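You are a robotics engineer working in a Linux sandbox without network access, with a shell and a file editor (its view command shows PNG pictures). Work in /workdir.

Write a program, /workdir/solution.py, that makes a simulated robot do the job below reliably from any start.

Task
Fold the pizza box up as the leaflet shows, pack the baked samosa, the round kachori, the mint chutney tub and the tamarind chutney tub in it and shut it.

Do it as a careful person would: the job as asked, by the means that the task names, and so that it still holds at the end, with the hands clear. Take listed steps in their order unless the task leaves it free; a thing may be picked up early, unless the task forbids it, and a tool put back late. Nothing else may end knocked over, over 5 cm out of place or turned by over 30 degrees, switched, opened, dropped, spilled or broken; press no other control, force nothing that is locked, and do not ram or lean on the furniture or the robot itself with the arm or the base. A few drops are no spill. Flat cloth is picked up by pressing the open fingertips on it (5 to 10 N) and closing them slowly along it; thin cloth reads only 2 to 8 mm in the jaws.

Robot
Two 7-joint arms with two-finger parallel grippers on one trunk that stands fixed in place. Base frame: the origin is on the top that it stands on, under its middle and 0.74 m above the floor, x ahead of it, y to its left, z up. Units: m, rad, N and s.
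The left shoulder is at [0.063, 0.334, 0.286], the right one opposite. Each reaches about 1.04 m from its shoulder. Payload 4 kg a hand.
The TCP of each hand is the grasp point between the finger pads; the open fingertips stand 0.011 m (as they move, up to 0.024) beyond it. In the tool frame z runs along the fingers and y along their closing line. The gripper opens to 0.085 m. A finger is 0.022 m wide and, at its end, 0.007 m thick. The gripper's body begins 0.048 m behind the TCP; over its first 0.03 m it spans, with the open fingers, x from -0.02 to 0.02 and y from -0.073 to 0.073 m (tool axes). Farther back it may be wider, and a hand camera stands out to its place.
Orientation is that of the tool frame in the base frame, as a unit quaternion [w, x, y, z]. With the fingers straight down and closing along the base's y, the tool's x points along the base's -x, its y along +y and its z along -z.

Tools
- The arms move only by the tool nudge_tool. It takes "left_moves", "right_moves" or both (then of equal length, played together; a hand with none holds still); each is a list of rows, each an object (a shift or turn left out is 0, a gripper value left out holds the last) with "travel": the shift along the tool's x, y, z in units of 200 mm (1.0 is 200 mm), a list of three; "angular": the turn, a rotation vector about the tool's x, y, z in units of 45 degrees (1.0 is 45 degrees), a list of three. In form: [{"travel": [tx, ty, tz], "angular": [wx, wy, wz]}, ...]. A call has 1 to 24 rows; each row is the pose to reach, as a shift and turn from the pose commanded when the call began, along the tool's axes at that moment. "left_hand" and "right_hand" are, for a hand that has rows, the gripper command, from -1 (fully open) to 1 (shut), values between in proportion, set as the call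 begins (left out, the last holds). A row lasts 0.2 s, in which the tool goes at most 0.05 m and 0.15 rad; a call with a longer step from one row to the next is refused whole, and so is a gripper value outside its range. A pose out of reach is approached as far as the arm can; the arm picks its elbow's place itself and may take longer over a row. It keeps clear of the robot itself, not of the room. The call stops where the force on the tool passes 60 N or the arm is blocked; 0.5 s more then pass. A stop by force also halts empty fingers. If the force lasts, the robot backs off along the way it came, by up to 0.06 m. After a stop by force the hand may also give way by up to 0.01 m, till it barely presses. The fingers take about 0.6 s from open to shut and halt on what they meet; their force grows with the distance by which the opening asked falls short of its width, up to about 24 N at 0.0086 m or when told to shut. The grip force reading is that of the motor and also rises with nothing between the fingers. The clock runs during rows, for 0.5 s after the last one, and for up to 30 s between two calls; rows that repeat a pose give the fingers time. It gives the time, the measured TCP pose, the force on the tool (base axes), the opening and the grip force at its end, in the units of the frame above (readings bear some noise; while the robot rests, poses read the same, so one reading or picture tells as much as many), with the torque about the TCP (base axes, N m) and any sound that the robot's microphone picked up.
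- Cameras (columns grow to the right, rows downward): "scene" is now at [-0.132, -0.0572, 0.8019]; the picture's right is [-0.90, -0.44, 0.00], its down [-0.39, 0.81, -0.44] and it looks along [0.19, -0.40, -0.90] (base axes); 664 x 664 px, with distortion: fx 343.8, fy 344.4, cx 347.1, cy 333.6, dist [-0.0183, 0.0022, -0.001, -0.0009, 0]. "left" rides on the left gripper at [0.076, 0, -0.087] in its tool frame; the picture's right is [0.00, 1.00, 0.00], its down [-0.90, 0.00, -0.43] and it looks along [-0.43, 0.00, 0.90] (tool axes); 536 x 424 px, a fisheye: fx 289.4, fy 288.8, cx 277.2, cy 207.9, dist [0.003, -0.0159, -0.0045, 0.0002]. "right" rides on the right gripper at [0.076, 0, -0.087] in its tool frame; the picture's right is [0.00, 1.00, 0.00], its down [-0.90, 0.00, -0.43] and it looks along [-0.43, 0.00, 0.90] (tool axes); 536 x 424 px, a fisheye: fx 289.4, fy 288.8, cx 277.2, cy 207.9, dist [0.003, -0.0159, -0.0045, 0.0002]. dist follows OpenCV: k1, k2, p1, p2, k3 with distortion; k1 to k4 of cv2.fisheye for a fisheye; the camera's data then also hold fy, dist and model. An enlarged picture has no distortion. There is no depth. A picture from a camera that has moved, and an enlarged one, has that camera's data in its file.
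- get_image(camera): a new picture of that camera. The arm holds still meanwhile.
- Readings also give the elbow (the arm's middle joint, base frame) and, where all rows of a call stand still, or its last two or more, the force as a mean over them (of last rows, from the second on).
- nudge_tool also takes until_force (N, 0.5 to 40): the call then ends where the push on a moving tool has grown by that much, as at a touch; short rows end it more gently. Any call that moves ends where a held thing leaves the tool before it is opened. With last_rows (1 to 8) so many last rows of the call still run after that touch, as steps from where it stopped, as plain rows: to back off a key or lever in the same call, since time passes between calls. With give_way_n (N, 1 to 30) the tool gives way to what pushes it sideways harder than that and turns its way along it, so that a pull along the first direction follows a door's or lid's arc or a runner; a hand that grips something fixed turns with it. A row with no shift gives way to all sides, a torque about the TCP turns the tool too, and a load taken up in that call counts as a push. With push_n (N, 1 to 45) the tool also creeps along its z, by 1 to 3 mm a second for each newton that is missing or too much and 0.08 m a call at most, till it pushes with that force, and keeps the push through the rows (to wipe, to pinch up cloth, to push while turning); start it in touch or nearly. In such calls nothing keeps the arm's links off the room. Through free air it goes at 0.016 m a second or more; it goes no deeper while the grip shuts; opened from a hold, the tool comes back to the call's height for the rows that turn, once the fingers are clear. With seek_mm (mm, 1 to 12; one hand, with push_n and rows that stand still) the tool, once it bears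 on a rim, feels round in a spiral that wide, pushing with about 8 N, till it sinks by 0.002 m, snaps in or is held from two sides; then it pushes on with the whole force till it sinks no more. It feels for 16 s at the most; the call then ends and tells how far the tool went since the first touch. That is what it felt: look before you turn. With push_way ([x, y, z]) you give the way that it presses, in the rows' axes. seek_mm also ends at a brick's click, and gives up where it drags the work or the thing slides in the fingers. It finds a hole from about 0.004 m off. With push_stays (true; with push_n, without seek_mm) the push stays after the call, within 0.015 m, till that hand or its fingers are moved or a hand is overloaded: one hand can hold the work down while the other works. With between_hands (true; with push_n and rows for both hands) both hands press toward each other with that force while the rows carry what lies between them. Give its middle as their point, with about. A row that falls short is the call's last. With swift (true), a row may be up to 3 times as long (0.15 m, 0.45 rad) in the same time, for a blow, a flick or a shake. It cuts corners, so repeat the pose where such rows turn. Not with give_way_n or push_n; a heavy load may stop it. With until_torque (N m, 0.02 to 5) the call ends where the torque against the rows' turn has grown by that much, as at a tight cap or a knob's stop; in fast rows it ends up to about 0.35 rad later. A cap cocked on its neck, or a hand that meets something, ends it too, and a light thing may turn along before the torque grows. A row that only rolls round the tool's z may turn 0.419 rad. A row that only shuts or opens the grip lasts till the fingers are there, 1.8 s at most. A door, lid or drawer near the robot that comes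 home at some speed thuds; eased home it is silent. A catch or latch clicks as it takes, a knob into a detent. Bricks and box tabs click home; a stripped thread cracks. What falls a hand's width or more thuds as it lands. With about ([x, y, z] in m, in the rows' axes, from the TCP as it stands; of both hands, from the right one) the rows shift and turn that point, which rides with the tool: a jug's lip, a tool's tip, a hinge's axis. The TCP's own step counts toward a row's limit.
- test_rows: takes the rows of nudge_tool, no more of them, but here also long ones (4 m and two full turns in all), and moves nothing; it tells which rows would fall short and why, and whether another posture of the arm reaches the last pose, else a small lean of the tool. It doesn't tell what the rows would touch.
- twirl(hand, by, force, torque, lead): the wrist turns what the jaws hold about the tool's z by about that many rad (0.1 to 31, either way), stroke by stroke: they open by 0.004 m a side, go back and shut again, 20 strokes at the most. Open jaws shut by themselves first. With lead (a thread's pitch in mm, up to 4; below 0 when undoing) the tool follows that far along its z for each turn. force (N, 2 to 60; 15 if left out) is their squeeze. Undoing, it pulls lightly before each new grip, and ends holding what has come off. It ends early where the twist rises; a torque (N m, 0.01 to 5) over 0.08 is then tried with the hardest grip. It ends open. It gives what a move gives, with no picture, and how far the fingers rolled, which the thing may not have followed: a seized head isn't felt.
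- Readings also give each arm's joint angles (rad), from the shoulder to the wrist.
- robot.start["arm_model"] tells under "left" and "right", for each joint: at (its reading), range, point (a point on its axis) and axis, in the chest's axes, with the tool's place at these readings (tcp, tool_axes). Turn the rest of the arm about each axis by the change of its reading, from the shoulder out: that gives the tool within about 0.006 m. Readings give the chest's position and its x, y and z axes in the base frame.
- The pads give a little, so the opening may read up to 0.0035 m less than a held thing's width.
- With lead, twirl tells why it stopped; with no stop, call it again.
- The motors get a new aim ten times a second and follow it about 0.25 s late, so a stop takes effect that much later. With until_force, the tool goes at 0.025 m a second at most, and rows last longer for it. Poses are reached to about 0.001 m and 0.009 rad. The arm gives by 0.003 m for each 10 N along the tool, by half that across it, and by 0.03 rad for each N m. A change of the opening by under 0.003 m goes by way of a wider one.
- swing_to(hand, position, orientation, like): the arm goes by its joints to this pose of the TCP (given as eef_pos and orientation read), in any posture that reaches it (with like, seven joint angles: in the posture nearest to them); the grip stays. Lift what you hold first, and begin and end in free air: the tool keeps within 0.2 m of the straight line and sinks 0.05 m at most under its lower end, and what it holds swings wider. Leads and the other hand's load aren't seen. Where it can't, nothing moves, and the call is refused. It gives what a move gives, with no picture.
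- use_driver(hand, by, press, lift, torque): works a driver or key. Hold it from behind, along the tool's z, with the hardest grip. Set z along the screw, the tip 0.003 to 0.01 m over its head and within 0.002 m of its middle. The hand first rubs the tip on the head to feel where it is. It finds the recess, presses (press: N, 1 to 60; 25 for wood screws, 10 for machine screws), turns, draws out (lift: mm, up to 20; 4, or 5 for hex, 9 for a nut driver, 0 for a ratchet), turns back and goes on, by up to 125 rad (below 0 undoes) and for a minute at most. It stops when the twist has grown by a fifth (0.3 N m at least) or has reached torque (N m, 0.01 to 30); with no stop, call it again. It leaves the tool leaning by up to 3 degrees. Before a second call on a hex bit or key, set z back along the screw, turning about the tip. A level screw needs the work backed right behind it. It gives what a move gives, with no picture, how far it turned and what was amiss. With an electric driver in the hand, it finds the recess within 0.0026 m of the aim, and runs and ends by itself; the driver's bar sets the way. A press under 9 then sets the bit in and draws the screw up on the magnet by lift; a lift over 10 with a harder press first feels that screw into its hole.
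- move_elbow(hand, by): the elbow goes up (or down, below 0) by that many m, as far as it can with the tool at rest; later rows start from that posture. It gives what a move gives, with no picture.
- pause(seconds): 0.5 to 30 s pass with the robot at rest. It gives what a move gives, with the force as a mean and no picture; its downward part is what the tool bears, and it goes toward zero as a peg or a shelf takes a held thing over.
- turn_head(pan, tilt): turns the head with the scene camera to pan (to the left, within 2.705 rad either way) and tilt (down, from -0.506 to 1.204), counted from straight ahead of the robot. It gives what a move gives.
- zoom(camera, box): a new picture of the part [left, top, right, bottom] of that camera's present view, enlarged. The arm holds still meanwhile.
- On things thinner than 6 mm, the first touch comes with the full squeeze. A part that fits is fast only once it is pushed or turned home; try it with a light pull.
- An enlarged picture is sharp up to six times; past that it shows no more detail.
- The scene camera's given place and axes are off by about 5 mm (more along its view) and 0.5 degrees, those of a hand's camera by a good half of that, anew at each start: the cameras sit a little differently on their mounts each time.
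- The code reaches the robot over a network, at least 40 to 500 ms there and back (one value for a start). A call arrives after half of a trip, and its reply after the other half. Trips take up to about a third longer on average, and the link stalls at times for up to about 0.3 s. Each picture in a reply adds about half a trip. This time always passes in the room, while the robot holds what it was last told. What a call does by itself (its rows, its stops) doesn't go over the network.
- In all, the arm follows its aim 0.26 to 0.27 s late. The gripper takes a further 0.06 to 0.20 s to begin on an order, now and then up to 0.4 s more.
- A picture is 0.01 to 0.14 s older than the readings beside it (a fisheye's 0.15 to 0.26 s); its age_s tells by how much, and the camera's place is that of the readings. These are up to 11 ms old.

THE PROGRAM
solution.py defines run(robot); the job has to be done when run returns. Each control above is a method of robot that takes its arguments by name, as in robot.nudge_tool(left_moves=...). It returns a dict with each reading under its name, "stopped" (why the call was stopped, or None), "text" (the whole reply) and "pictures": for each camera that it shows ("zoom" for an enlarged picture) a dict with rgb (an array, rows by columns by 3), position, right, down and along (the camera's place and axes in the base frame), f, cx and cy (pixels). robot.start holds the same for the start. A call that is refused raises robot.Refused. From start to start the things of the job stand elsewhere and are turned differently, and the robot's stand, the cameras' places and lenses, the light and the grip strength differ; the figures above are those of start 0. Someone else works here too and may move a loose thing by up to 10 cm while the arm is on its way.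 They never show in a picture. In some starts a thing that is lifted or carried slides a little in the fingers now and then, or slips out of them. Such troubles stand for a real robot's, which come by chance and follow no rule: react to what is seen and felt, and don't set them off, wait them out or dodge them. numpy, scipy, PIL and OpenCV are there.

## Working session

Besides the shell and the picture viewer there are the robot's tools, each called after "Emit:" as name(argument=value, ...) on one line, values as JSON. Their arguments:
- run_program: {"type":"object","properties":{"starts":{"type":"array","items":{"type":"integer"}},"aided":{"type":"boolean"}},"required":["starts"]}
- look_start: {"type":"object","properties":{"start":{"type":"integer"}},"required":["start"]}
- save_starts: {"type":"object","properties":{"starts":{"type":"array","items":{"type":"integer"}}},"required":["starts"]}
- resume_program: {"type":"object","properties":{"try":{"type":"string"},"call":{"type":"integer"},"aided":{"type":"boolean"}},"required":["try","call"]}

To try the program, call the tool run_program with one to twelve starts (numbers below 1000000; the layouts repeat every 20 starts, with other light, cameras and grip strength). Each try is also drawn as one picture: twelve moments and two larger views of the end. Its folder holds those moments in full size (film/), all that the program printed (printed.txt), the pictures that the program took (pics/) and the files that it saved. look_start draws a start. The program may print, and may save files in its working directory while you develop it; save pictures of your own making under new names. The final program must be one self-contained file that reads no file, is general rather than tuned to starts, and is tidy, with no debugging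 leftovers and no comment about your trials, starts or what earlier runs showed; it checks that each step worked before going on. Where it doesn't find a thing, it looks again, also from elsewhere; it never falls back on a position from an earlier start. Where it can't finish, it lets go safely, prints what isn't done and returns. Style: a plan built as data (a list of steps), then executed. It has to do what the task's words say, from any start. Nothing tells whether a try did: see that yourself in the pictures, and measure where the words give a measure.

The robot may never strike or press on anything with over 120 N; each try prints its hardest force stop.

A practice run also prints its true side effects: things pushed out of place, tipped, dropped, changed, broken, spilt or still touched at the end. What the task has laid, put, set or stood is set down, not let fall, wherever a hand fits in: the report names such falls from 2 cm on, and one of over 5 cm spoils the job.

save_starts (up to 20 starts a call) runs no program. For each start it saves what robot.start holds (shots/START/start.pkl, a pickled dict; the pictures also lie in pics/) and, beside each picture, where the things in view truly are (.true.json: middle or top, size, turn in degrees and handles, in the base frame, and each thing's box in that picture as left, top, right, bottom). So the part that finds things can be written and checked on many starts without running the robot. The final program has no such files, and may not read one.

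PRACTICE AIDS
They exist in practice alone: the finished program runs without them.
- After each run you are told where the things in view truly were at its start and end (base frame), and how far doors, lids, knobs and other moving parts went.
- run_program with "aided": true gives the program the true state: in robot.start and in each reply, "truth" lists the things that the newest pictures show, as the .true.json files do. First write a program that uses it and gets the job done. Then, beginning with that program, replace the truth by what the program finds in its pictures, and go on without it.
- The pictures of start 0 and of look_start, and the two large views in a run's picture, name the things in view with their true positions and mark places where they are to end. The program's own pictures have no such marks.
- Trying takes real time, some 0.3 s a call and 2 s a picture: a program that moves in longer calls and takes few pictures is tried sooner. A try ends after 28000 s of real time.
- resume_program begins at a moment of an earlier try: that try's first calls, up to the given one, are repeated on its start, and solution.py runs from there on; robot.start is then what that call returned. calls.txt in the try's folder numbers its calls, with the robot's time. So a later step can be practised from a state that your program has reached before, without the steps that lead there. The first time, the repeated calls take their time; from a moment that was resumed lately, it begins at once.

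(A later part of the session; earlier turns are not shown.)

```bash
cd /workdir; cat dev/src/60_job.py
```

```text
# ---------------------------------------------------------------- the hands at work

HOLD_FORCE = 40.0                # with which the holding hand presses the box on the counter
GENTLY = 0.004                   # length of a row that lands a finger on something hard


def back_face(crease, u, z, width, lean, stoop, flip):
    """The tool with the back of one finger facing a crease, its lowest corner u out and z up from it."""
    return (crease @ shift(u, 0, z) @ rx(lean) @ ry(-stoop)
            @ shift(width / 2 + PAD_THICK, PAD_HALF * np.sign(lean), tip_length(width)) @ rz(90 * flip) @ DOWN)


def poker(spot, lean, stoop, flip):
    """The shut tool with its narrow side facing along -x of the spot and its lowest corner on the spot."""
    return (spot @ rx(lean) @ ry(-stoop) @ shift(PAD_HALF, PAD_THICK * np.sign(lean), tip_length(0))
            @ rz(90 + 90 * flip) @ DOWN)


def hold_ways(box, spots):
    """Ways to press shut fingers on these spots (x, y): cost of the box's floor."""
    def path(spot, azimuth, tilt):
        pose = (box.pose @ shift(*spot, CARD) @ rz(azimuth) @ ry(tilt) @ DOWN
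                @ shift(PAD_HALF, 0, -tip_length(0)))
        return [raised(pose, 0.075), raised(pose, 0.012), pose]
    return ways(path, [spots, dict.fromkeys(range(0, 360, 30), 0), {15: 0, 27: 0.001, 37: 0.003, 46: 0.005, 55: 0.009}])


LEANS = {0: 0, 12: 0.004, -12: 0.004, 24: 0.012, -24: 0.012}
STOOPS = {0: 0, 9: 0.007, 18: 0.022}
FRONT_STRIP = ("front wall", "wall top", "inner wall")
BEHIND_FRONT = {(x, y): 0.04 * abs(x) for x in (-0.04, 0, 0.04) for y in (0, 0.025, 0.05)}
FLIPS = {1: 0, -1: 0}


class Job:
    """The steps of the job. Each one checks its own result and raises Failed if it went wrong."""

    def __init__(self, robot):
        self.rig = Rig(robot)
        self.scene = Scene(self.rig)
        self.planner = Planner(self.rig, self.scene)
        self.holder, self.way_off = None, []

    @property
    def box(self):
        return self.scene.box

    def travel(self, moves, widths):
        for hand, rows in moves:
            self.rig.go(hand, rows, widths.get(hand), stride=0.05)
            if norm((self.rig.pose(hand) - rows[-1])[:3, 3]) > 0.005:
                print("resync", hand, (self.rig.pose(hand) - rows[-1])[:3, 3])
                self.rig.aim[hand] = self.rig.pose(hand)
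                self.rig.go(hand, rows[-1:])

    def lift_elbow(self, hand):
        best = self.rig.arms[hand].elbow_up(self.rig.pose(hand)[None])[0][0]
        if best[2] - self.rig.reading[hand + "_elbow"][2] > 0.03:
            self.rig.call("move_elbow", hand=hand, by=float(best[2] - self.rig.reading[hand + "_elbow"][2]))

    def let_go(self):
        """Take the holding hand off the box, after the other hand if that is in its way."""
        if self.holder:
            hand, self.holder = self.holder, None
            arm, other, poses = self.rig.arms[hand], OTHER[hand], np.array(self.way_off)
            body = arm.balls(poses, arm.elbow_up(poses)[0], 0.0).reshape(-1, 4)
            if gaps(self.rig.balls(other)[None], body[None]).min() < APART + 0.015:
                for rows, _ in itertools.islice(self.planner.parkings(other, self.planner.stance(other), self.rig.balls(hand)), 1):
                    self.travel([(other, rows)], {})
            self.rig.go(hand, self.way_off, stride=0.04)
            self.box.pose = self.resting

    def press(self, hand, poses):
        """Land the holding hand on the box by way of these poses, and press straight down."""
        rig = self.rig
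        rig.go(hand, list(poses[1:-1]) + line(poses[-2], raised(poses[-1], -0.012), 1.5 * GENTLY), stride=0.025)
        self.holder, self.way_off = hand, list(poses[::-1])
        if rig.force(hand)[2] < 3:
            raise Failed("the box was not felt under the holding hand")
        for _ in range(4):
            force = rig.force(hand)
            if abs(force[2] / HOLD_FORCE - 1) < 0.09:
                break
            self.way_off.insert(0, rig.aim[hand])
            give = (rig.pose(hand)[2, 3] - rig.aim[hand][2, 3]) / force[2]
            more = np.r_[force[:2] * HOLD_FORCE / max(force[2], 10) / STIFFNESS, (force[2] - HOLD_FORCE) * give]
            rig.go(hand, [shift(*np.clip(more, -0.015, 0.015)) @ rig.aim[hand]], stride=0.008)

    def team_up(self, path, styles, width, spots, skip=(), holds=None, box=None):
        """One hand holds the box down and the other goes to the start of a path. Returns it and its style."""
        planner, work = self.planner, ways(path, styles)
        for hand in HANDS:
            self.lift_elbow(hand)
        for _, worker, holder in planner.pairs(work, width, holds or hold_ways(self.box, spots), skip, box)[:16]:
            for moves, holding, aside in itertools.islice(planner.approach(holder.hand, holder.way.poses, 0.0), 2):
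                found = planner.route(worker.hand, aside, worker.way.poses, width, holding.balls)
                if found:
                    self.travel(moves, {holder.hand: 0.0})
                    self.press(holder.hand, holder.way.poses)
                    self.resting, self.scene.box = self.box.pose, box or self.box
                    if not self.rig.can(worker.hand, found[0] + list(worker.way.poses[1:])):
                        print("  test_rows says no")
                    self.travel([(worker.hand, found[0])], {worker.hand: width})
                    return worker.hand, worker.way.style
        raise Failed("the hands have no room for this")

    def catch_edge(self, hand, finger, reach, push):
        """Slide a fingertip along the counter till it pushes on a panel's edge with about this force.

        Returns the edge's place, how far the aim lies beyond it, and the counter's height.
        """
        rig, down, lean = self.rig, -0.003, (push - 3) / STIFFNESS + 0.003
        outward = unit(finger(1, 0)[:3, 3] - finger(0, 0)[:3, 3])
        rig.go(hand, [finger(reach + 0.009, z) for z in (0.012, 0.005, 0.002, 0, down)], stride=0.03)
        down += np.clip((rig.force(hand)[2] - 4) / STIFFNESS, -0.0015, 0.001)
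        for _ in range(4):
            rig.go(hand, [finger(reach - lean, down)], stride=GENTLY)
            force = rig.force(hand) @ outward
            if force > 0.9 * push:
                break
            lean += min((1.1 * push - force) / STIFFNESS * 1.4, 0.006)
        else:
            raise Failed("the panel's edge was not felt")
        edge = reach + (rig.pose(hand) - finger(reach, 0))[:3, 3] @ outward
        self.note("caught", hand, edge, edge - reach + lean, down)
        return edge, edge - reach + lean, down

    def lift_edge(self, hand, finger, reach, push, scrub):
        """Lift a panel that lies flat to 65 degrees. finger(u, z) is the tool u out and z up from its crease.

        Friction on the edge lifts it at first, by the angle scrub. The panel then springs back to a
        little above the counter, and the fingertip takes it again, now from below its edge.
        """
        rig = self.rig
        outward = unit(finger(1, 0)[:3, 3] - finger(0, 0)[:3, 3])
        edge, lean, down = self.catch_edge(hand, finger, reach, push)

        def arc(inward, sink, angles):
            return [finger((edge - inward) * cos(a), max((edge - inward) * sin(a) - sink, down)) for a in angles]

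        clear = finger(edge + 0.005, 0.3 * reach * sin(scrub))
        rig.go(hand, arc(lean, 0.002, scrub * np.array([0, 0.2, 0.45, 0.7, 1, 1, 0.65]))
               + [clear] + line(clear, finger(edge + 0.005, down), 0.8 * GENTLY))
        self.note("scrubbed", hand)
        rig.go(hand, [finger(edge, down)] + arc(0.8 * lean, 0.0045, (0, 8, 14, 21)) + arc(0.5 * lean, 0.0045, (30, 41, 53, 65)))
        self.note("lifted", hand)
        if rig.force(hand) @ outward < 0.08 / reach:
            rig.go(hand, [raised(rig.aim[hand], 0.05)])
            raise Failed("its edge slipped off the finger")

    def bear_down(self, hand, force, seconds):
        """Press straight down with about this force for a while: a crease sets the more, the longer it is held."""
        for _ in range(4):
            missing = force - self.rig.force(hand)[2]
            if missing < 0.15 * force:
                break
            self.rig.go(hand, [raised(self.rig.aim[hand], -missing / 2900)], stride=0.005)
        self.rig.call("pause", seconds=seconds)

    def fold_side(self, name):
        """Raise a side wall and press it right over, so that it springs back to about upright."""
        rig, reach = self.rig, length_of(name)

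        def finger(style, u, z):
            return poker(self.box.crease(name) @ shift(u, style[0], z), *style[1:])

        def on_arc(style, angle, radius=0.041):
            return finger(style, radius * cos(angle) + 0.0015 * sin(angle), radius * sin(angle) - 0.0015 * cos(angle))

        def path(*style):
            return [finger(style, reach + 0.01, 0.08), finger(style, reach + 0.01, 0), on_arc(style, 90),
                    on_arc(style, 175), raised(on_arc(style, 90), 0.05)]

        along = {0: 0, 0.03: 0.006, -0.03: 0.006, 0.06: 0.015, -0.06: 0.015}
        away = -np.sign(PANELS[name].crease[0, 3])
        spots = {(away * x, y): 0.3 * abs(y) for x in (0.01, 0.04) for y in (-0.06, -0.03, 0, 0.03, 0.06)}
        ears = [name.replace("side", end + " ear") for end in ("front", "back")]
        hand, style = self.team_up(path, [along, LEANS, STOOPS, FLIPS], 0.0, spots, [name] + ears)
        self.lift_edge(hand, lambda u, z: finger(style, u, z), reach, 15, 32)
        rig.go(hand, [on_arc(style, a) for a in (78, 92, 106, 120, 134)]
               + [finger(style, -0.042, 0.022), finger(style, -0.049, 0.010)])
        self.bear_down(hand, 28, 7.5)
        self.note("pressed", hand)
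        rig.go(hand, [finger(style, -0.046, 0.006), finger(style, -0.044, 0.018)], stride=0.015)
        rig.go(hand, [on_arc(style, a) for a in range(145, 60, -13)] + [finger(style, 0.03, 0.1)])
        self.box.angles.update({name: 82.0, ears[0]: -35.0, ears[1]: -35.0})
        self.note("released", hand)

    def fold_ear(self, name):
        """Sweep an ear round almost to its side wall, so that it springs back to about square.

        The fingertip keeps low and turns with the ear: a higher push would tip the wall and jam the ear.
        """
        side, end = (1 if "right" in name else -1), (-1 if "front" in name else 1)

        def finger(style, angle, radius=0.038, z=0.007):
            (lean, inward), flip = style
            along, normal = np.array([-side * sin(angle), end * cos(angle), 0]), np.array([side * cos(angle), end * sin(angle), 0])
            turn = rx(-end * lean) @ ry(-side * inward) @ rz(side * end * np.clip(angle, -25, 140) + 90 + 90 * flip) @ DOWN
            depth, low = np.abs(np.array([normal, (0, 0, 1)]) @ turn[:3, :2]) @ (PAD_HALF, PAD_THICK)
            tip = (side * 0.0915, end * 0.0935, z + low) + radius * along + (depth + CARD / 2) * normal
            return self.box.pose @ shift(*tip) @ turn @ shift(z=-tip_length(0))

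        def path(*style):
            return ([finger(style, -68, 0.05, 0.08), finger(style, -68, 0.05)]
                    + [finger(style, a) for a in (0, 60, 120, 162)] + [finger(style, 60, z=0.08)])

        spots = {(x, -end * y): 0 for x in (-0.04, 0, 0.04) for y in (0, 0.03, 0.06)}
        leans = {(0, 0): 0.004, (10, 0): 0, (20, 0): 0, (30, 0): 0.004, (20, 10): 0.008, (30, 10): 0.008}
        hand, style = self.team_up(path, [leans, FLIPS], 0.0, spots, [name, PANELS[name].parent])
        self.rig.go(hand, [finger(style, -68, 0.05), finger(style, -50, 0.044)] + [finger(style, a) for a in range(-34, 163, 14)], stride=0.03)
        self.note("swept", hand)
        self.rig.go(hand, [finger(style, a) for a in range(146, 60, -14)] + [finger(style, 60, z=0.08)], stride=0.03)
        self.box.angles[name] = 84.0
        self.note("released", hand)

    def drag(self, goal, spot=(0, 0)):
        """Slide the box to another place with shut fingers pressed on its floor."""
        rig, start = self.rig, self.box.pose

        def tips(pose, style, z):
            return (pose @ shift(*spot, CARD + z) @ rz(style[0]) @ ry(style[1]) @ DOWN
                    @ shift(PAD_HALF * np.sign(style[1]), 0, -tip_length(0)))

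        def path(*style):
            return [tips(start, style, 0.08), tips(start, style, 0), tips(goal, style, 0), tips(goal, style, 0.08)]

        self.let_go()
        options = ways(path, [dict.fromkeys(range(0, 360, 30), 0), {0: 0, 15: 0.002, -15: 0.002, 30: 0.006, -30: 0.006}])
        hand, style = self.reach_for(options, 0.0, list(PANELS))
        rig.go(hand, [tips(start, style, 0.01), tips(start, style, -0.005), tips(start, style, -0.005)], stride=0.025)
        self.note("pressed", hand)
        rig.go(hand, line(tips(start, style, -0.005), tips(goal, style, -0.005), 0.012), stride=0.02)
        self.note("dragged", hand)
        rig.go(hand, [tips(goal, style, 0.004), tips(goal, style, 0.08)])
        self.box.pose = goal
        self.note("off", hand)

    def reach_for(self, options, width, skip=(), load=0.0):
        """Bring the better hand to the start of one of these ways. Returns the hand and the way's style."""
        choices = [choice for hand in HANDS for choice in self.planner.rank(hand, options, width, skip, keep=8)]
        for choice in sorted(choices, key=lambda choice: -choice.score):
            for moves, _, _ in self.planner.approach(choice.hand, choice.way.poses, width, load):
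                self.travel(moves, {choice.hand: width})
                return choice.hand, choice.way.style
        raise Failed("no hand can get there")

    def on_inner_wall(self, angles, along):
        """The point (out, up) from the front crease that lies so far along the inner wall's outer face."""
        box = self.box.folded(dict(zip(FRONT_STRIP, angles)))
        return place(inv(box.crease("front wall")) @ box.panels()["inner wall"], (along, 0, -CARD / 2))[::2]

    def roll_front(self):
        """Stand the front wall up and roll the inner wall down over the ears."""
        rig, reach = self.rig, 0.1067

        def finger(style, u, z):
            return poker(self.box.crease("front wall") @ shift(u, style[0], z), *style[1:])

        def path(*style):
            return [finger(style, *p) for p in ((reach + 0.01, 0.08), (reach + 0.01, 0), (0.06, 0.07), (-0.021, 0.09), (-0.059, 0.032), (-0.028, 0.014), (-0.04, 0.1))]

        spots = {(x, y): 0.04 * abs(x) for x in (-0.04, 0, 0.04) for y in (0.025, 0.05)}
        hand, style = self.team_up(path, [{0: 0}, LEANS, {0: 0}, FLIPS], 0.0, spots, FRONT_STRIP)
        self.lift_edge(hand, lambda u, z: finger(style, u, z), reach, 12, 24)
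        rig.go(hand, [finger(style, u / 1000, z / 1000) for u, z in ((12, 90), (-20, 92), (-38, 82), (-44, 64), (-50, 46), (-68, 36))], stride=0.012)
        self.roll_home(hand, lambda u, z: finger(style, u, z))

    def roll_home(self, hand, finger):
        rig = self.rig
        rig.go(hand, [finger(u / 1000, z / 1000) for u, z in ((-56, 18), (-47, 9), (-42, 5), (-35, 5))], stride=0.012)
        self.note("floor", hand)
        rig.go(hand, [finger(u / 1000, z / 1000) for u, z in ((-26, 13), (-20, 17), (-14, 20), (-9, 22))], stride=0.005)
        self.note("in", hand)
        rig.go(hand, [finger(-0.025, 0.016), finger(-0.04, 0.03), finger(-0.04, 0.075)], stride=0.02)
        self.note("back", hand)
        rig.go(hand, [finger(-0.016, 0.075), finger(-0.016, 0.059)] + line(finger(-0.016, 0.059), finger(-0.016, 0.049), GENTLY), stride=0.02)
        self.note("on top", hand)
        self.bear_down(hand, 28, 1)
        self.note("pressed", hand, place(inv(self.box.pose) @ rig.pose(hand), (0, 0, tip_length(0))))
        rig.go(hand, [finger(-0.016, 0.06), finger(-0.016, 0.12)])
        self.box.angles.update(dict.fromkeys(FRONT_STRIP, 90.0))
        self.note("released", hand)

    def carry_box(self, goal):
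        """Slide the box to another place by one of its side walls."""
        rig, start, width = self.rig, self.box.pose, 0.04

        def jaws(pose, style, z=0.022):
            return (pose @ shift(style[0] * 0.095, 0, z) @ rx(style[1]) @ shift(z=tip_length(0)) @ rz(90 * style[2]) @ DOWN)

        def path(*style):
            return [jaws(start, style, 0.08), jaws(start, style), jaws(goal, style), jaws(goal, style, 0.08)]

        self.let_go()
        hand, style = self.reach_for(ways(path, [{s: 0 for s, n in ((1, 'right side'), (-1, 'left side')) if self.box.angles[n] > 60}, LEANS, FLIPS]), width, list(PANELS))
        rig.go(hand, [jaws(start, style)], stride=0.03)
        rig.go(hand, [jaws(start, style)], width=0.0)
        rig.go(hand, [jaws(goal, style)], stride=0.02)
        rig.go(hand, [jaws(goal, style)], width=width)
        rig.go(hand, [jaws(goal, style, 0.08)])
        self.box.pose = goal
        self.note("carried", hand)

    def raise_lid(self):
        """Stand the back wall and the lid up; they spring back more than half way.

        Friction on its edge lifts the lid off the counter, so that a slanting finger gets under it.
        """
        rig, hinge = self.rig, length_of("back wall")
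        reach = length_of("lid") + length_of("flap")

        def finger(style, u, z):
            return poker(self.box.crease("back wall") @ shift(hinge + u, style[0], z), style[1], 0, style[2])

        def under(style, wall, lid=None, radius=0.208, below=0.015):
            lid = min(14 + wall, 24) if lid is None else lid
            u, z = hinge * cos(wall) + radius * cos(wall + lid), hinge * sin(wall) + radius * sin(wall + lid)
            spot = self.box.crease("back wall") @ shift(u, style[0], z - below * cos(wall + lid))
            return poker(spot, style[1], -style[3], style[2])

        def path(*style):
            return [finger(style, reach + 0.01, 0.08), finger(style, reach + 0.01, 0), under(style, 0, 0, reach + 0.02, -0.03),
                    under(style, 30), under(style, 60), under(style, 92), under(style, 20, radius=reach + 0.03, below=-0.02)]

        spots = {(x, y): 0.04 * abs(x) for x in (-0.04, 0, 0.04) for y in (-0.04, -0.01)}
        styles = [{0: 0, 0.04: 0.004, -0.04: 0.004}, LEANS, FLIPS, {35: 0, 25: 0.008}]
        hand, style = self.team_up(path, styles, 0.0, spots, ["flap", "lid"])
        edge, lean, down = self.catch_edge(hand, lambda u, z: finger(style, u, z), reach, 9)

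        def arc(inward, angles):
            return [finger(style, (edge - inward) * cos(a), max((edge - inward) * sin(a) - 0.003, down)) for a in angles]

        rig.go(hand, arc(lean, (1.5, 5, 10, 17, 25, 34)), stride=0.035)
        self.note("scrubbed", hand)
        rig.go(hand, arc(lean, [27]) + arc(0, [18]) + arc(-0.007, [11]) + [under(style, 0, 0, reach + 0.03, -0.028)], stride=0.035)
        self.note("off", hand)
        slant = 2 * PAD_HALF * sin(style[3])
        rig.go(hand, [under(style, 0, 0, r, -slant - 0.004) for r in (reach + 0.02, 0.21)] + [under(style, a) for a in (0, 10, 20, 32, 44)], stride=0.035)
        self.note("lifting", hand)
        rig.go(hand, [under(style, a) for a in (56, 68, 80, 88, 92, 92, 92)], stride=0.035)
        self.note("up", hand)
        rig.go(hand, [under(style, a) for a in (80, 68, 56, 44, 32, 20)] + [under(style, 18, radius=reach + 0.03), under(style, 20, radius=reach + 0.03, below=-0.06)], stride=0.04)
        self.box.angles.update({"back wall": 36.0, "lid": 10.0})
        self.note("released", hand)

    def rocked(self):
        """The box as it stands when its lid is pressed flat on the counter."""
        flat = self.box.folded({"back wall": 0, "lid": 0}).panels()["lid"]
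        box = self.box.folded({"lid": self.box.angles["lid"] / 2})
        return Box(flat @ inv(box.panels()["lid"]) @ box.pose, box.angles)

    def fold_on_lid(self, name, most):
        """Press the lid flat and fold a wing or the flap over to the angle most."""
        rig, reach = self.rig, length_of(name)
        flat = self.rocked()
        wall, lid = self.box.angles["back wall"], self.box.angles["lid"]
        slopes = [(a, lid) for a in np.linspace(wall + 22, 0, 7)] + [(0, 4), (0, 0)]
        lids = [self.box.folded({"back wall": a, "lid": b}).panels()["lid"] for a, b in slopes]

        def finger(style, u, z):
            crease = flat.crease(name)
            return poker(shift(*crease[:2, 3], CARD / 2) @ rz(heading(crease)) @ shift(u, style[0], z), *style[1:])

        def on_arc(style, angle, radius=reach - 0.008):
            return finger(style, radius * cos(angle) + 0.0015 * sin(angle), radius * sin(angle) - 0.0015 * cos(angle))

        def path(*style):
            return [finger(style, reach + 0.01, 0.08), finger(style, reach + 0.01, 0), on_arc(style, 90),
                    on_arc(style, most), raised(on_arc(style, 90), 0.05)]

        def hold(spot, azimuth, tilt):
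            turn = rz(azimuth) @ ry(tilt) @ DOWN @ shift(PAD_HALF, 0, -tip_length(0))
            return [shift(*place(pose, (*spot, CARD / 2))) @ turn for pose in lids]

        spots = {(0.085, 0): 0, (0.085, 0.015): 0.001, (0.085, -0.015): 0.001}
        holds = ways(hold, [spots, dict.fromkeys(range(0, 360, 30), 0), {15: 0, 27: 0.001, 37: 0.003, 46: 0.005}])
        side = {"left wing": -1, "right wing": 1, "flap": 0}[name]
        along = {side * y: abs(y + 0.01) * 0.2 for y in (0.01, -0.01, -0.035)}
        hand, style = self.team_up(path, [along, LEANS, STOOPS, FLIPS], 0.0, spots, [name, "lid"], holds, flat)
        self.note("rocked", hand)
        self.lift_edge(hand, lambda u, z: finger(style, u, z), reach, 15, 32)
        rig.go(hand, [on_arc(style, a) for a in list(np.arange(78, most, 14)) + [most]])
        if most > 160:
            self.bear_down(hand, 14, 3)
        self.note("crushed", hand)
        rig.go(hand, [on_arc(style, a) for a in np.arange(most - 14, 0.36 * most, -13)] + [finger(style, 0.045, 0.05), finger(style, 0.045, 0.1)])
        self.box.angles[name] = 0.52 * min(most, 172)
        self.note("released", hand)

    def move_item(self, name, spot):
        """Experiment: pick a snack up and set it down on a spot (a pose)."""
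        rig, item = self.rig, TRUTH[name]
        start = shift(*item["centre"][:2]) @ rz(item["yaw"])
        yaws = {90: 0, 270: 0} if "samosa" in name else dict.fromkeys(range(0, 360, 30), 0)

        def jaws(pose, yaw, tilt, z=0.0):
            return pose @ shift(z=0.027 + z) @ rz(yaw) @ ry(tilt) @ DOWN

        def path(yaw, tilt):
            return [jaws(start, yaw, tilt, 0.09), jaws(start, yaw, tilt), jaws(start, yaw, tilt, 0.12)]

        self.let_go()
        self.scene.pts = np.array([p for p in self.scene.pts if norm(p - item["centre"]) > 0.01])
        hand, (yaw, tilt) = self.reach_for(ways(path, [yaws, {0: 0, 15: 0.01, -15: 0.01}]), OPEN)
        rig.go(hand, [jaws(start, yaw, tilt)], stride=0.03)
        rig.go(hand, [jaws(start, yaw, tilt)], width=0.0)
        held = rig.opening(hand)
        rig.go(hand, [jaws(start, yaw, tilt, 0.12)], stride=0.03)
        self.note("lifted", hand, held)
        options = ways(lambda flip: [jaws(spot, flip, tilt, 0.1), jaws(spot, flip, tilt), jaws(spot, flip, tilt, 0.09)], [{0: 0, 180: 0, 90: 0.01, 270: 0.01}])
        for choice in self.planner.rank(hand, options, held, list(PANELS)):
            for moves, _, _ in self.planner.approach(hand, choice.way.poses, held, 0.03):
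                self.travel(moves, {})
                rig.go(hand, [choice.way.poses[1]], stride=0.025)
                self.note("down", hand)
                rig.go(hand, [choice.way.poses[1]], width=held + 0.014)
                rig.go(hand, [choice.way.poses[2]], stride=0.03)
                self.note("placed", hand, place(inv(self.box.pose), TRUTH[name]["centre"]))
                return
        rig.go(hand, [jaws(start, yaw, tilt)], stride=0.03)
        rig.go(hand, [jaws(start, yaw, tilt)], width=OPEN)
        rig.go(hand, [jaws(start, yaw, tilt, 0.12)])
        print("no way to the box")

    def shut(self):
        """One hand swings the lid over and presses it down; the other tucks the flap in."""
        rig, planner, box = self.rig, self.planner, self.box

        def behind(style, angle, radius, below=0.0):
            """The pushing finger on the lid's back, this far from its hinge."""
            wall = min(90, angle, 50 + (angle - 50) * 0.68)
            lid = box.folded({"back wall": wall, "lid": angle - wall}).panels()["lid"]
            below -= 2 * PAD_HALF * max(0, sin(angle - 180 - style[1]))
            spot = shift(*place(lid, (radius, 0, -CARD / 2)) - (0, 0, below)) @ rz(heading(box.pose) + 90)
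            return poker(spot, *style)

        def before(style, y, z):
            return poker(box.pose @ shift(0, y, z - 2 * PAD_HALF * sin(style[1])) @ rz(-90), *style)

        def hinge(angle):
            return 0.095 + length_of("lid") * cos(angle)

        def swing(*style):
            return [behind(style, 24, 0.1826, -0.07)] + [behind(style, a, 0.1826, 0.018) for a in (24, 60, 88)] + [behind(style, 130, 0.125), behind(style, 180, 0.1)]

        def guide(*style):
            return [before(style, -0.115, 0.11), before(style, -0.1, 0.025), before(style, -0.14, 0.085), before(style, -0.068, 0.059)]

        self.let_go()
        skip = ["back wall", "lid", "flap", "left wing", "right wing"]
        backs, fronts = ways(swing, [LEANS, {0: 0, -10: 0.004}, FLIPS]), ways(guide, [LEANS, {-10: 0, -20: 0.004}, FLIPS])
        pairs = [(b.score + f.score + min(gaps(b.balls[-2:], f.balls).min(), ROOMY), b, f) for hand in HANDS
                 for b in planner.rank(hand, backs, 0.0, skip) for f in planner.rank(OTHER[hand], fronts, 0.0, skip)
                 if gaps(b.balls[-2:], f.balls).min() > APART]
        for _, back, front in sorted(pairs, key=lambda pair: -pair[0]):
            for moves, there, aside in itertools.islice(planner.approach(front.hand, front.way.poses[:2], 0.0), 2):
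                found = planner.route(back.hand, aside, back.way.poses, 0.0, there.balls)
                if found:
                    break
            else:
                continue
            break
        else:
            raise Failed("the hands have no room for this")
        b, f = back.way.style, front.way.style
        print("  shut", back.hand, b, f)
        self.travel(moves, {front.hand: 0.0})
        rig.go(front.hand, [before(f, -0.115, 0.025), before(f, -0.1, 0.025)], stride=0.025)
        self.travel([(back.hand, found[0])], {back.hand: 0.0})
        rig.go(back.hand, [behind(b, a, 0.1826, 0.018) for a in (24, 36, 48, 58, 68, 78, 88)]
               + [behind(b, a, r) for a, r in ((98, 0.16), (108, 0.148), (118, 0.135))], stride=0.025)
        self.note("upright", front.hand)
        rig.go(front.hand, [before(f, -0.125, 0.03), before(f, -0.14, 0.085)], stride=0.025)
        rig.go(back.hand, [behind(b, a, r) for a, r in ((128, 0.125), (138, 0.116), (148, 0.108), (160, 0.1))], stride=0.02)
        self.note("down", back.hand)
        rig.go(front.hand, [before(f, -0.112, 0.077), before(f, -0.098, 0.065), before(f, hinge(160) + 0.008, 0.059)], stride=0.012)
        self.note("tucked", front.hand)
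        for angle, over in ((166, 0.008), (171, 0.007), (176, 0.003)):
            rig.go(front.hand, [before(f, hinge(angle) + over, 0.059)], stride=0.006)
            rig.go(back.hand, [behind(b, angle, 0.1)], stride=0.006)
            self.note(str(angle), back.hand)
        rig.go(front.hand, [before(f, -0.115, 0.062), before(f, -0.125, 0.12)], stride=0.02)
        rig.go(back.hand, [behind(b, 180, 0.1)], stride=0.006)
        self.bear_down(back.hand, 14, 3)
        self.note("pressed", back.hand)
        rig.go(back.hand, [behind(b, 180, 0.1, -0.01), behind(b, 180, 0.1, -0.1)], stride=0.02)
        self.note("shut", back.hand)

    def look_down(self, point, yaw, height=0.27):
        """Bring a free hand's camera over a point, with the picture's long side across this heading."""
        def path(turn, out, lift):
            return [shift(point[0] + out, point[1], height + lift) @ rz(yaw + turn) @ DOWN]

        turns = {0: 0, 180: 0, 30: 0.004, -30: 0.004, 150: 0.004, 210: 0.004, 90: 0.01, 270: 0.01}
        options = ways(path, [turns, {0: 0, 0.06: 0.004, 0.12: 0.01}, {0: 0, 0.06: 0.004}])
        self.let_go()
        return self.reach_for(options, 0.0)[0]
```

```bash
cd /workdir; cat dev/aid.py dev/truescene.py dev/e12.py dev/fake.py dev/cam.py dev/mont.py
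```

```text
# ---------------------------------------------------------------- development only
import time
np.set_printoptions(precision=4, suppress=True, linewidth=220)
SHORT = {"left lid wing": "left wing", "right lid wing": "right wing", "lid flap": "flap"}
TRUTH = {}


def absorb(reply):
    for thing in reply.get("truth") or []:
        TRUTH[thing["name"]] = thing


def true_box():
    b = TRUTH["pizza box"]
    return Box(shift(*b["centre"][:2]) @ rz(b["yaw"]),
               {SHORT.get(n[10:], n[10:]): t["now"] for n, t in TRUTH.items() if n.startswith("pizza box ") and "now" in t})


def brief(name):
    return "".join(word[0] for word in name.split())


def note(self, tag, hand=None, *extra):
    if hand:
        absorb(self.rig.robot.get_image(camera=hand))
    b, t = true_box(), TRUTH["pizza box"]
    text = " ".join(f"{brief(n)}={a:.0f}" for n, a in b.angles.items() if abs(a) > 1.5)
    off = inv(shift(*self.box.pose[:2, 3]) @ rz(heading(self.box.pose))) @ b.pose
    line_ = f"{self.rig.reading['time_s']:.0f}s {tag}: {text} | off {off[:2,3]*1000} {heading(off):.1f} tilt {t['tilt']}"
    if hand:
        line_ += f" F {(b.pose[:3,:3].T @ self.rig.force(hand)).round(1)} H {self.rig.force(OTHER[hand])[2]} w {self.rig.opening(hand)}"
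    print(line_, *[np.round(e, 4) for e in extra], self.rig.heard)
    self.rig.heard = ""


Job.note = note
_team = Job.team_up


def team(self, *a, **k):
    t0 = time.process_time()
    r = _team(self, *a, **k)
    p = inv(self.box.pose) @ self.rig.pose(self.holder)
    print("  team", r, "holder", place(p, (0, 0, 0.024)).round(3), (-p[:3, 2]).round(2), "cpu %.1f" % (time.process_time() - t0))
    return r


Job.team_up = team
_call = Rig.call
COUNT = [0]


def call(self, tool, **k):
    t0 = time.time()
    r = _call(self, tool, **k)
    hand = k.get("hand") or ("left" if "left_moves" in k else "right")
    B = true_box().pose if "pizza box" in TRUTH else np.eye(4)
    p = inv(B) @ self.pose(hand)
    with open("log.txt", "a") as f:
        print(f"{self.reading['time_s']:.1f} rt{time.time()-t0:.1f} {tool[:5]} {hand[0]} n{len(k.get(hand+'_moves',[]))} {k.get('until_force','')}",
              "tip", (1000 * place(p, (0, 0, tip_length(self.opening(hand))))).round(1), "F", (B[:3, :3].T @ self.force(hand)).round(1),
              "O", (B[:3, :3].T @ self.force(OTHER[hand])).round(1), "w", self.opening(hand), "q", self.joints(hand).round(2), (r or "")[:70], file=f)
        extra = [l for l in self.reading["text"].splitlines() if not l.startswith(("left_", "right_", "time_s", "chest", "head"))]
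        extra = [l for l in extra if "joints allow" not in l]
        if extra: print("      ", " / ".join(extra)[:400], file=f)
    return r


Rig.call = call

ARM_MODEL = {'left': {'at': [0.47909, 0.54873, 1.05086, 1.37811, -0.47194, 1.47952, -2.59391], 'range': [[-3.05433, 3.05433], [-2.19911, 2.19911], [-3.05433, 3.05433], [0.03491, 2.53073], [-3.05433, 3.05433], [-2.04204, 2.04204], [-3.05433, 3.05433]], 'point': [[0.06, 0.33, -0.1283], [0.0625, 0.3348, 0.0], [0.1628, 0.2899, 0.1795], [0.2629, 0.2343, 0.3562], [0.4429, 0.3373, 0.3343], [0.5331, 0.3921, 0.3247], [0.5332, 0.3919, 0.1572]], 'axis': [[0.0, 0.0, -1.0], [0.4609, 0.8875, 0.0], [0.4628, -0.2404, 0.8532], [-0.4282, 0.7822, 0.4526], [0.8504, 0.5182, -0.0909], [-0.5203, 0.854, -0.0002], [0.0004, 0.0, -1.0]], 'slides': [False, False, False, False, False, False, False], 'tcp': [0.5333, 0.3919, 0.0152], 'tool_axes': [[-1.0, 0.0004, -0.0004], [0.0004, 1.0, 0.0], [0.0004, 0.0, -1.0]]}, 'right': {'at': [0.74613, 0.37001, -0.05742, 1.53135, 0.02147, 1.24058, 2.3349], 'range': [[-3.05433, 3.05433], [-2.19911, 2.19911], [-3.05433, 3.05433], [0.03491, 2.53073], [-3.05433, 3.05433], [-2.04204, 2.04204], [-3.05433, 3.05433]], 'point': [[0.06, -0.33, -0.1283], [0.0636, -0.3339, 0.0], [0.1238, -0.287, 0.1962], [0.1751, -0.2309, 0.3925], [0.307, -0.0841, 0.3251], [0.3762, -0.0116, 0.2908], [0.3761, -0.0114, 0.1233]], 'axis': [[0.0, 0.0, 1.0], [-0.6788, 0.7343, 0.0], [-0.2655, -0.2454, -0.9323], [-0.7169, 0.6969, 0.0207], [-0.6546, -0.6831, 0.324], [-0.7219, 0.692, 0.0003], [0.0001, -0.0004, 1.0]], 'slides': [False, False, False, False, False, False, False], 'tcp': [0.3761, -0.0114, -0.0188], 'tool_axes': [[-1.0, 0.0002, 0.0001], [0.0002, 1.0, 0.0004], [-0.0001, 0.0004, -1.0]]}}
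_init = Rig.__init__


def init(self, robot):
    if "arm_model" not in robot.start:
        robot.start["arm_model"] = ARM_MODEL
        print("resumed")
    _init(self, robot)
    self.width = {hand: min(OPEN, self.opening(hand)) for hand in HANDS}


Rig.__init__ = init


class Scene:
    def __init__(self, rig):
        absorb(rig.robot.start)
        for cam in ("scene", "left", "right"):
            if len(TRUTH) < 99: absorb(rig.robot.get_image(camera=cam))
        self.box = true_box()
        pts = [t["centre"] for n, t in TRUTH.items() if not n.startswith("pizza box") and "centre" in t and t["size"][0] < 0.1]
        self.pts = np.array(pts + [(9, 9, 9)])

    def distance(self, points, skip=()):
        return norm(points[..., None, :] - self.pts, axis=-1).min(-1) - 0.033


import pickle
SHOTS = []


def snap(job, tag, cam):
    r = job.rig.robot.get_image(camera=cam)
    absorb(r)
    SHOTS.append(dict(tag=tag, cam=cam, pic=r["pictures"][cam], truth=dict(TRUTH), seen=[t["name"] for t in r.get("truth") or []],
                      reading={k: v for k, v in job.rig.reading.items() if k not in ("pictures", "truth", "arm_model")}, width=dict(job.rig.width)))


def run(robot):
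    job = Job(robot)
    rig = job.rig
    def look(tag):
        mid = place(job.box.pose, (0, 0.06, 0))
        h = job.look_down(mid, heading(job.box.pose), 0.27 if job.box.angles["back wall"] < 20 else 0.33)
        snap(job, tag, h)
        if job.box.pose[2, 2] > 0.99: job.scene.box = true_box()
    def do(f, *a):
        for i in range(2):
            try: return do1(f, *a)
            except Failed as e:
                print("FAILED", e)
                for h in HANDS:
                    if h != job.holder:
                        rig.aim[h] = rig.pose(h); rig.move(h, [raised(rig.aim[h], 0.06)])
                job.let_go(); job.note("retry", "left"); job.scene.box = true_box()
        raise Failed("twice")
    def do1(f, *a):
        print("--", f.__name__, *[x for x in a if isinstance(x, str)])
        f(*a)
        job.let_go()
        job.scene.box = true_box()
        look(f.__name__ + " " + "".join(x for x in a if isinstance(x, str)))
    try:
        look("flat")
        do(job.drag, shift(0.40 if "Fake" not in str(robot) else 0.34, -0.245) @ rz(heading(job.box.pose)))
        for n in ("right side", "left side"):
            do(job.fold_side, n)
        do(job.carry_box, shift(0.344, -0.237))
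        for n in ("right back ear", "left back ear", "left front ear", "right front ear"):
            do(job.fold_ear, n)
        do(job.roll_front)
        do(job.carry_box, shift(0.344, -0.32))
        do(job.raise_lid)
        for n, most in (("right wing", 168), ("left wing", 168), ("flap", 110)):
            do(job.fold_on_lid, n, most); job.note("unrocked")
        for n, x, y in (("baked samosa", -1, 1), ("round kachori", 1, -1), ("mint chutney tub", 1, 1), ("tamarind chutney tub", -1, -1)):
            try: do(job.move_item, n, job.box.pose @ shift(0.035 * x, 0.035 * y, CARD) @ rz(45 * x * y))
            except Failed as e: print("FAILED", e)
        do(job.shut)
    except Failed as e:
        print("FAILED", e)
    finally:
        pickle.dump(SHOTS, open("shots.pkl", "wb"))
    job.let_go()
    job.note("end", "right")
# kinematic stand-in for the robot: checks code paths and planning without the simulator
import pickle, json, glob, sys, re
import numpy as np
class Fake:
    class Refused(Exception): pass
    def __init__(s, S, start):
        s.S=S; s.start=pickle.load(open(f'/workdir/shots/{start}/start.pkl','rb')); s.r=dict(s.start); s.rows=0
        s.truth=[t for f in glob.glob(f'/workdir/shots/{start}/pics/*.true.json') for t in json.load(open(f))['things']]
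        s.start['truth']=s.truth; s.rig=S['Rig'](s); s.aim=dict(s.rig.aim); s.q={h:s.rig.joints(h) for h in S['HANDS']}
        for h in s.q: s.set(h,s.aim[h])
        s.start=dict(s.r,truth=s.truth)
    def set(s,h,P):
        S=s.S;arm=s.rig.arms[h]
        q,e,m=arm.follow(s.q[h],np.array([[P,P]]));s.q[h]=q[0,-1];s.aim[h]=P
        if m[0,-1]>0.006: print('   fake: miss',h,m[0,-1].round(3),s.q[h].round(2))
        x,y,z,w=S['Rotation'].from_matrix(P[:3,:3]).as_quat()
        s.r.update({h+'_eef_pos':list(P[:3,3]),h+'_orientation':[w,x,y,z],h+'_joint angles':list(s.q[h]),h+'_elbow':list(e[0,-1])})
    def nudge_tool(s,**k):
        S=s.S;stopped=None
        for h in S['HANDS']:
            rows=k.get(h+'_moves')
            if not rows: continue
            assert len(rows)<=24
            A=s.aim[h];last=A
            if 'until_force' in k: rows=rows[:max(1,int(len(rows)*0.55))];stopped="changed by as much as was asked; row's line"
            for r in rows:
                P=A@S['frame'](S['turn_of'](np.array(r['angular'])*np.pi/4),np.array(r['travel'])*0.2)
                D=np.linalg.inv(last)@P
                assert np.linalg.norm(D[:3,3])<=0.0501 and np.linalg.norm(S['vector_of'](D[:3,:3]))<=0.1501,(D,)
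                s.set(h,P);last=P;s.r['time_s']+=0.2
            s.r[h+'_ft_force']=[0,0,30.]
        s.r['time_s']+=0.8
        return dict(s.r,stopped=stopped,text='')
    def move_elbow(s,hand,by):
        arm=s.rig.arms[hand];P=s.aim[hand];q=s.q[hand]
        for i in range(60):
            pose,pts,ax=arm.forward(q[None]);J=np.concatenate([np.cross(ax[0],pose[0,:3,3]-pts[0]),ax[0]],1).T
            n=np.linalg.svd(J)[2][-1];dz=np.cross(ax[0,:3],pts[0,3]-pts[0,:3])[:,2]@n[:3]
            q=arm.follow(q+np.clip(dz*3,-0.05,0.05)*n,np.array([[P]]))[0][0,0]
        s.q[hand]=q;s.set(hand,P);s.r['time_s']+=2
        return dict(s.r,stopped=None,text='')
    def turn_head(s,**k): return dict(s.r,stopped=None,text='')
    def test_rows(s,**k): return dict(text='')
    def pause(s,seconds): return dict(s.r,stopped=None,text='')
    def get_image(s,camera): return dict(truth=s.truth,pictures={camera:s.start['pictures'][camera]})
if __name__=='__main__':
    src=open('/workdir/solution.py').read().replace('job.scene.box = true_box()','0').replace('force > 0.9 * push','True').replace('< 0.08 / reach','< -99')
    S={};exec(src,S)
    S['Job'].note=lambda *a:None
    for st in sys.argv[1:]:
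        S['TRUTH'].clear();f=Fake(S,st);print('start',st)
        try: S['run'](f)
        except S['Failed'] as e: print('FAILED',e)
        print('time',f.r['time_s'])
import json,numpy as np,cv2
from PIL import Image
def proj(c,P):
    d=np.asarray(P,float)-np.array(c['position']);v=np.stack([d@c['right'],d@c['down'],d@c['along']],-1)
    k=c.get('dist')
    if k is None:
        return np.stack([c['cx']+c['f']*v[...,0]/v[...,2],c['cy']+c['f']*v[...,1]/v[...,2]],-1)
    if len(k)==4:
        r=np.hypot(v[...,0],v[...,1])+1e-12;th=np.arctan2(r,v[...,2])
        td=th*(1+k[0]*th**2+k[1]*th**4+k[2]*th**6+k[3]*th**8)
        return np.stack([c['cx']+c['f']*v[...,0]*td/r,c['cy']+c['fy']*v[...,1]*td/r],-1)
    x,y=v[...,0]/v[...,2],v[...,1]/v[...,2];r2=x*x+y*y;g=1+k[0]*r2+k[1]*r2**2+k[4]*r2**3
    return np.stack([c['cx']+c['f']*(x*g+2*k[2]*x*y+k[3]*(r2+2*x*x)),c['cy']+c['fy']*(y*g+k[2]*(r2+2*y*y)+2*k[3]*x*y)],-1)
def load(f):
    c=json.load(open(f+'.json'));c['rgb']=np.array(Image.open(f+'.png').convert('RGB'));return c
import sys,numpy as np
from PIL import Image,ImageDraw
# usage: mont.py cols size files...
cols=int(sys.argv[1]);S=int(sys.argv[2]);fs=sys.argv[3:]
ims=[Image.open(f).convert('RGB') for f in fs]
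ims=[i.resize((S,int(S*i.height/i.width))) for i in ims]
H=max(i.height for i in ims);rows=(len(ims)+cols-1)//cols
M=Image.new('RGB',(cols*S,rows*H))
for k,(i,f) in enumerate(zip(ims,fs)):
    ImageDraw.Draw(i).text((3,3),f.split('/')[-1][:-4],fill=(255,255,0));M.paste(i,(k%cols*S,k//cols*H))
M.save('/workdir/my/a.png')
```

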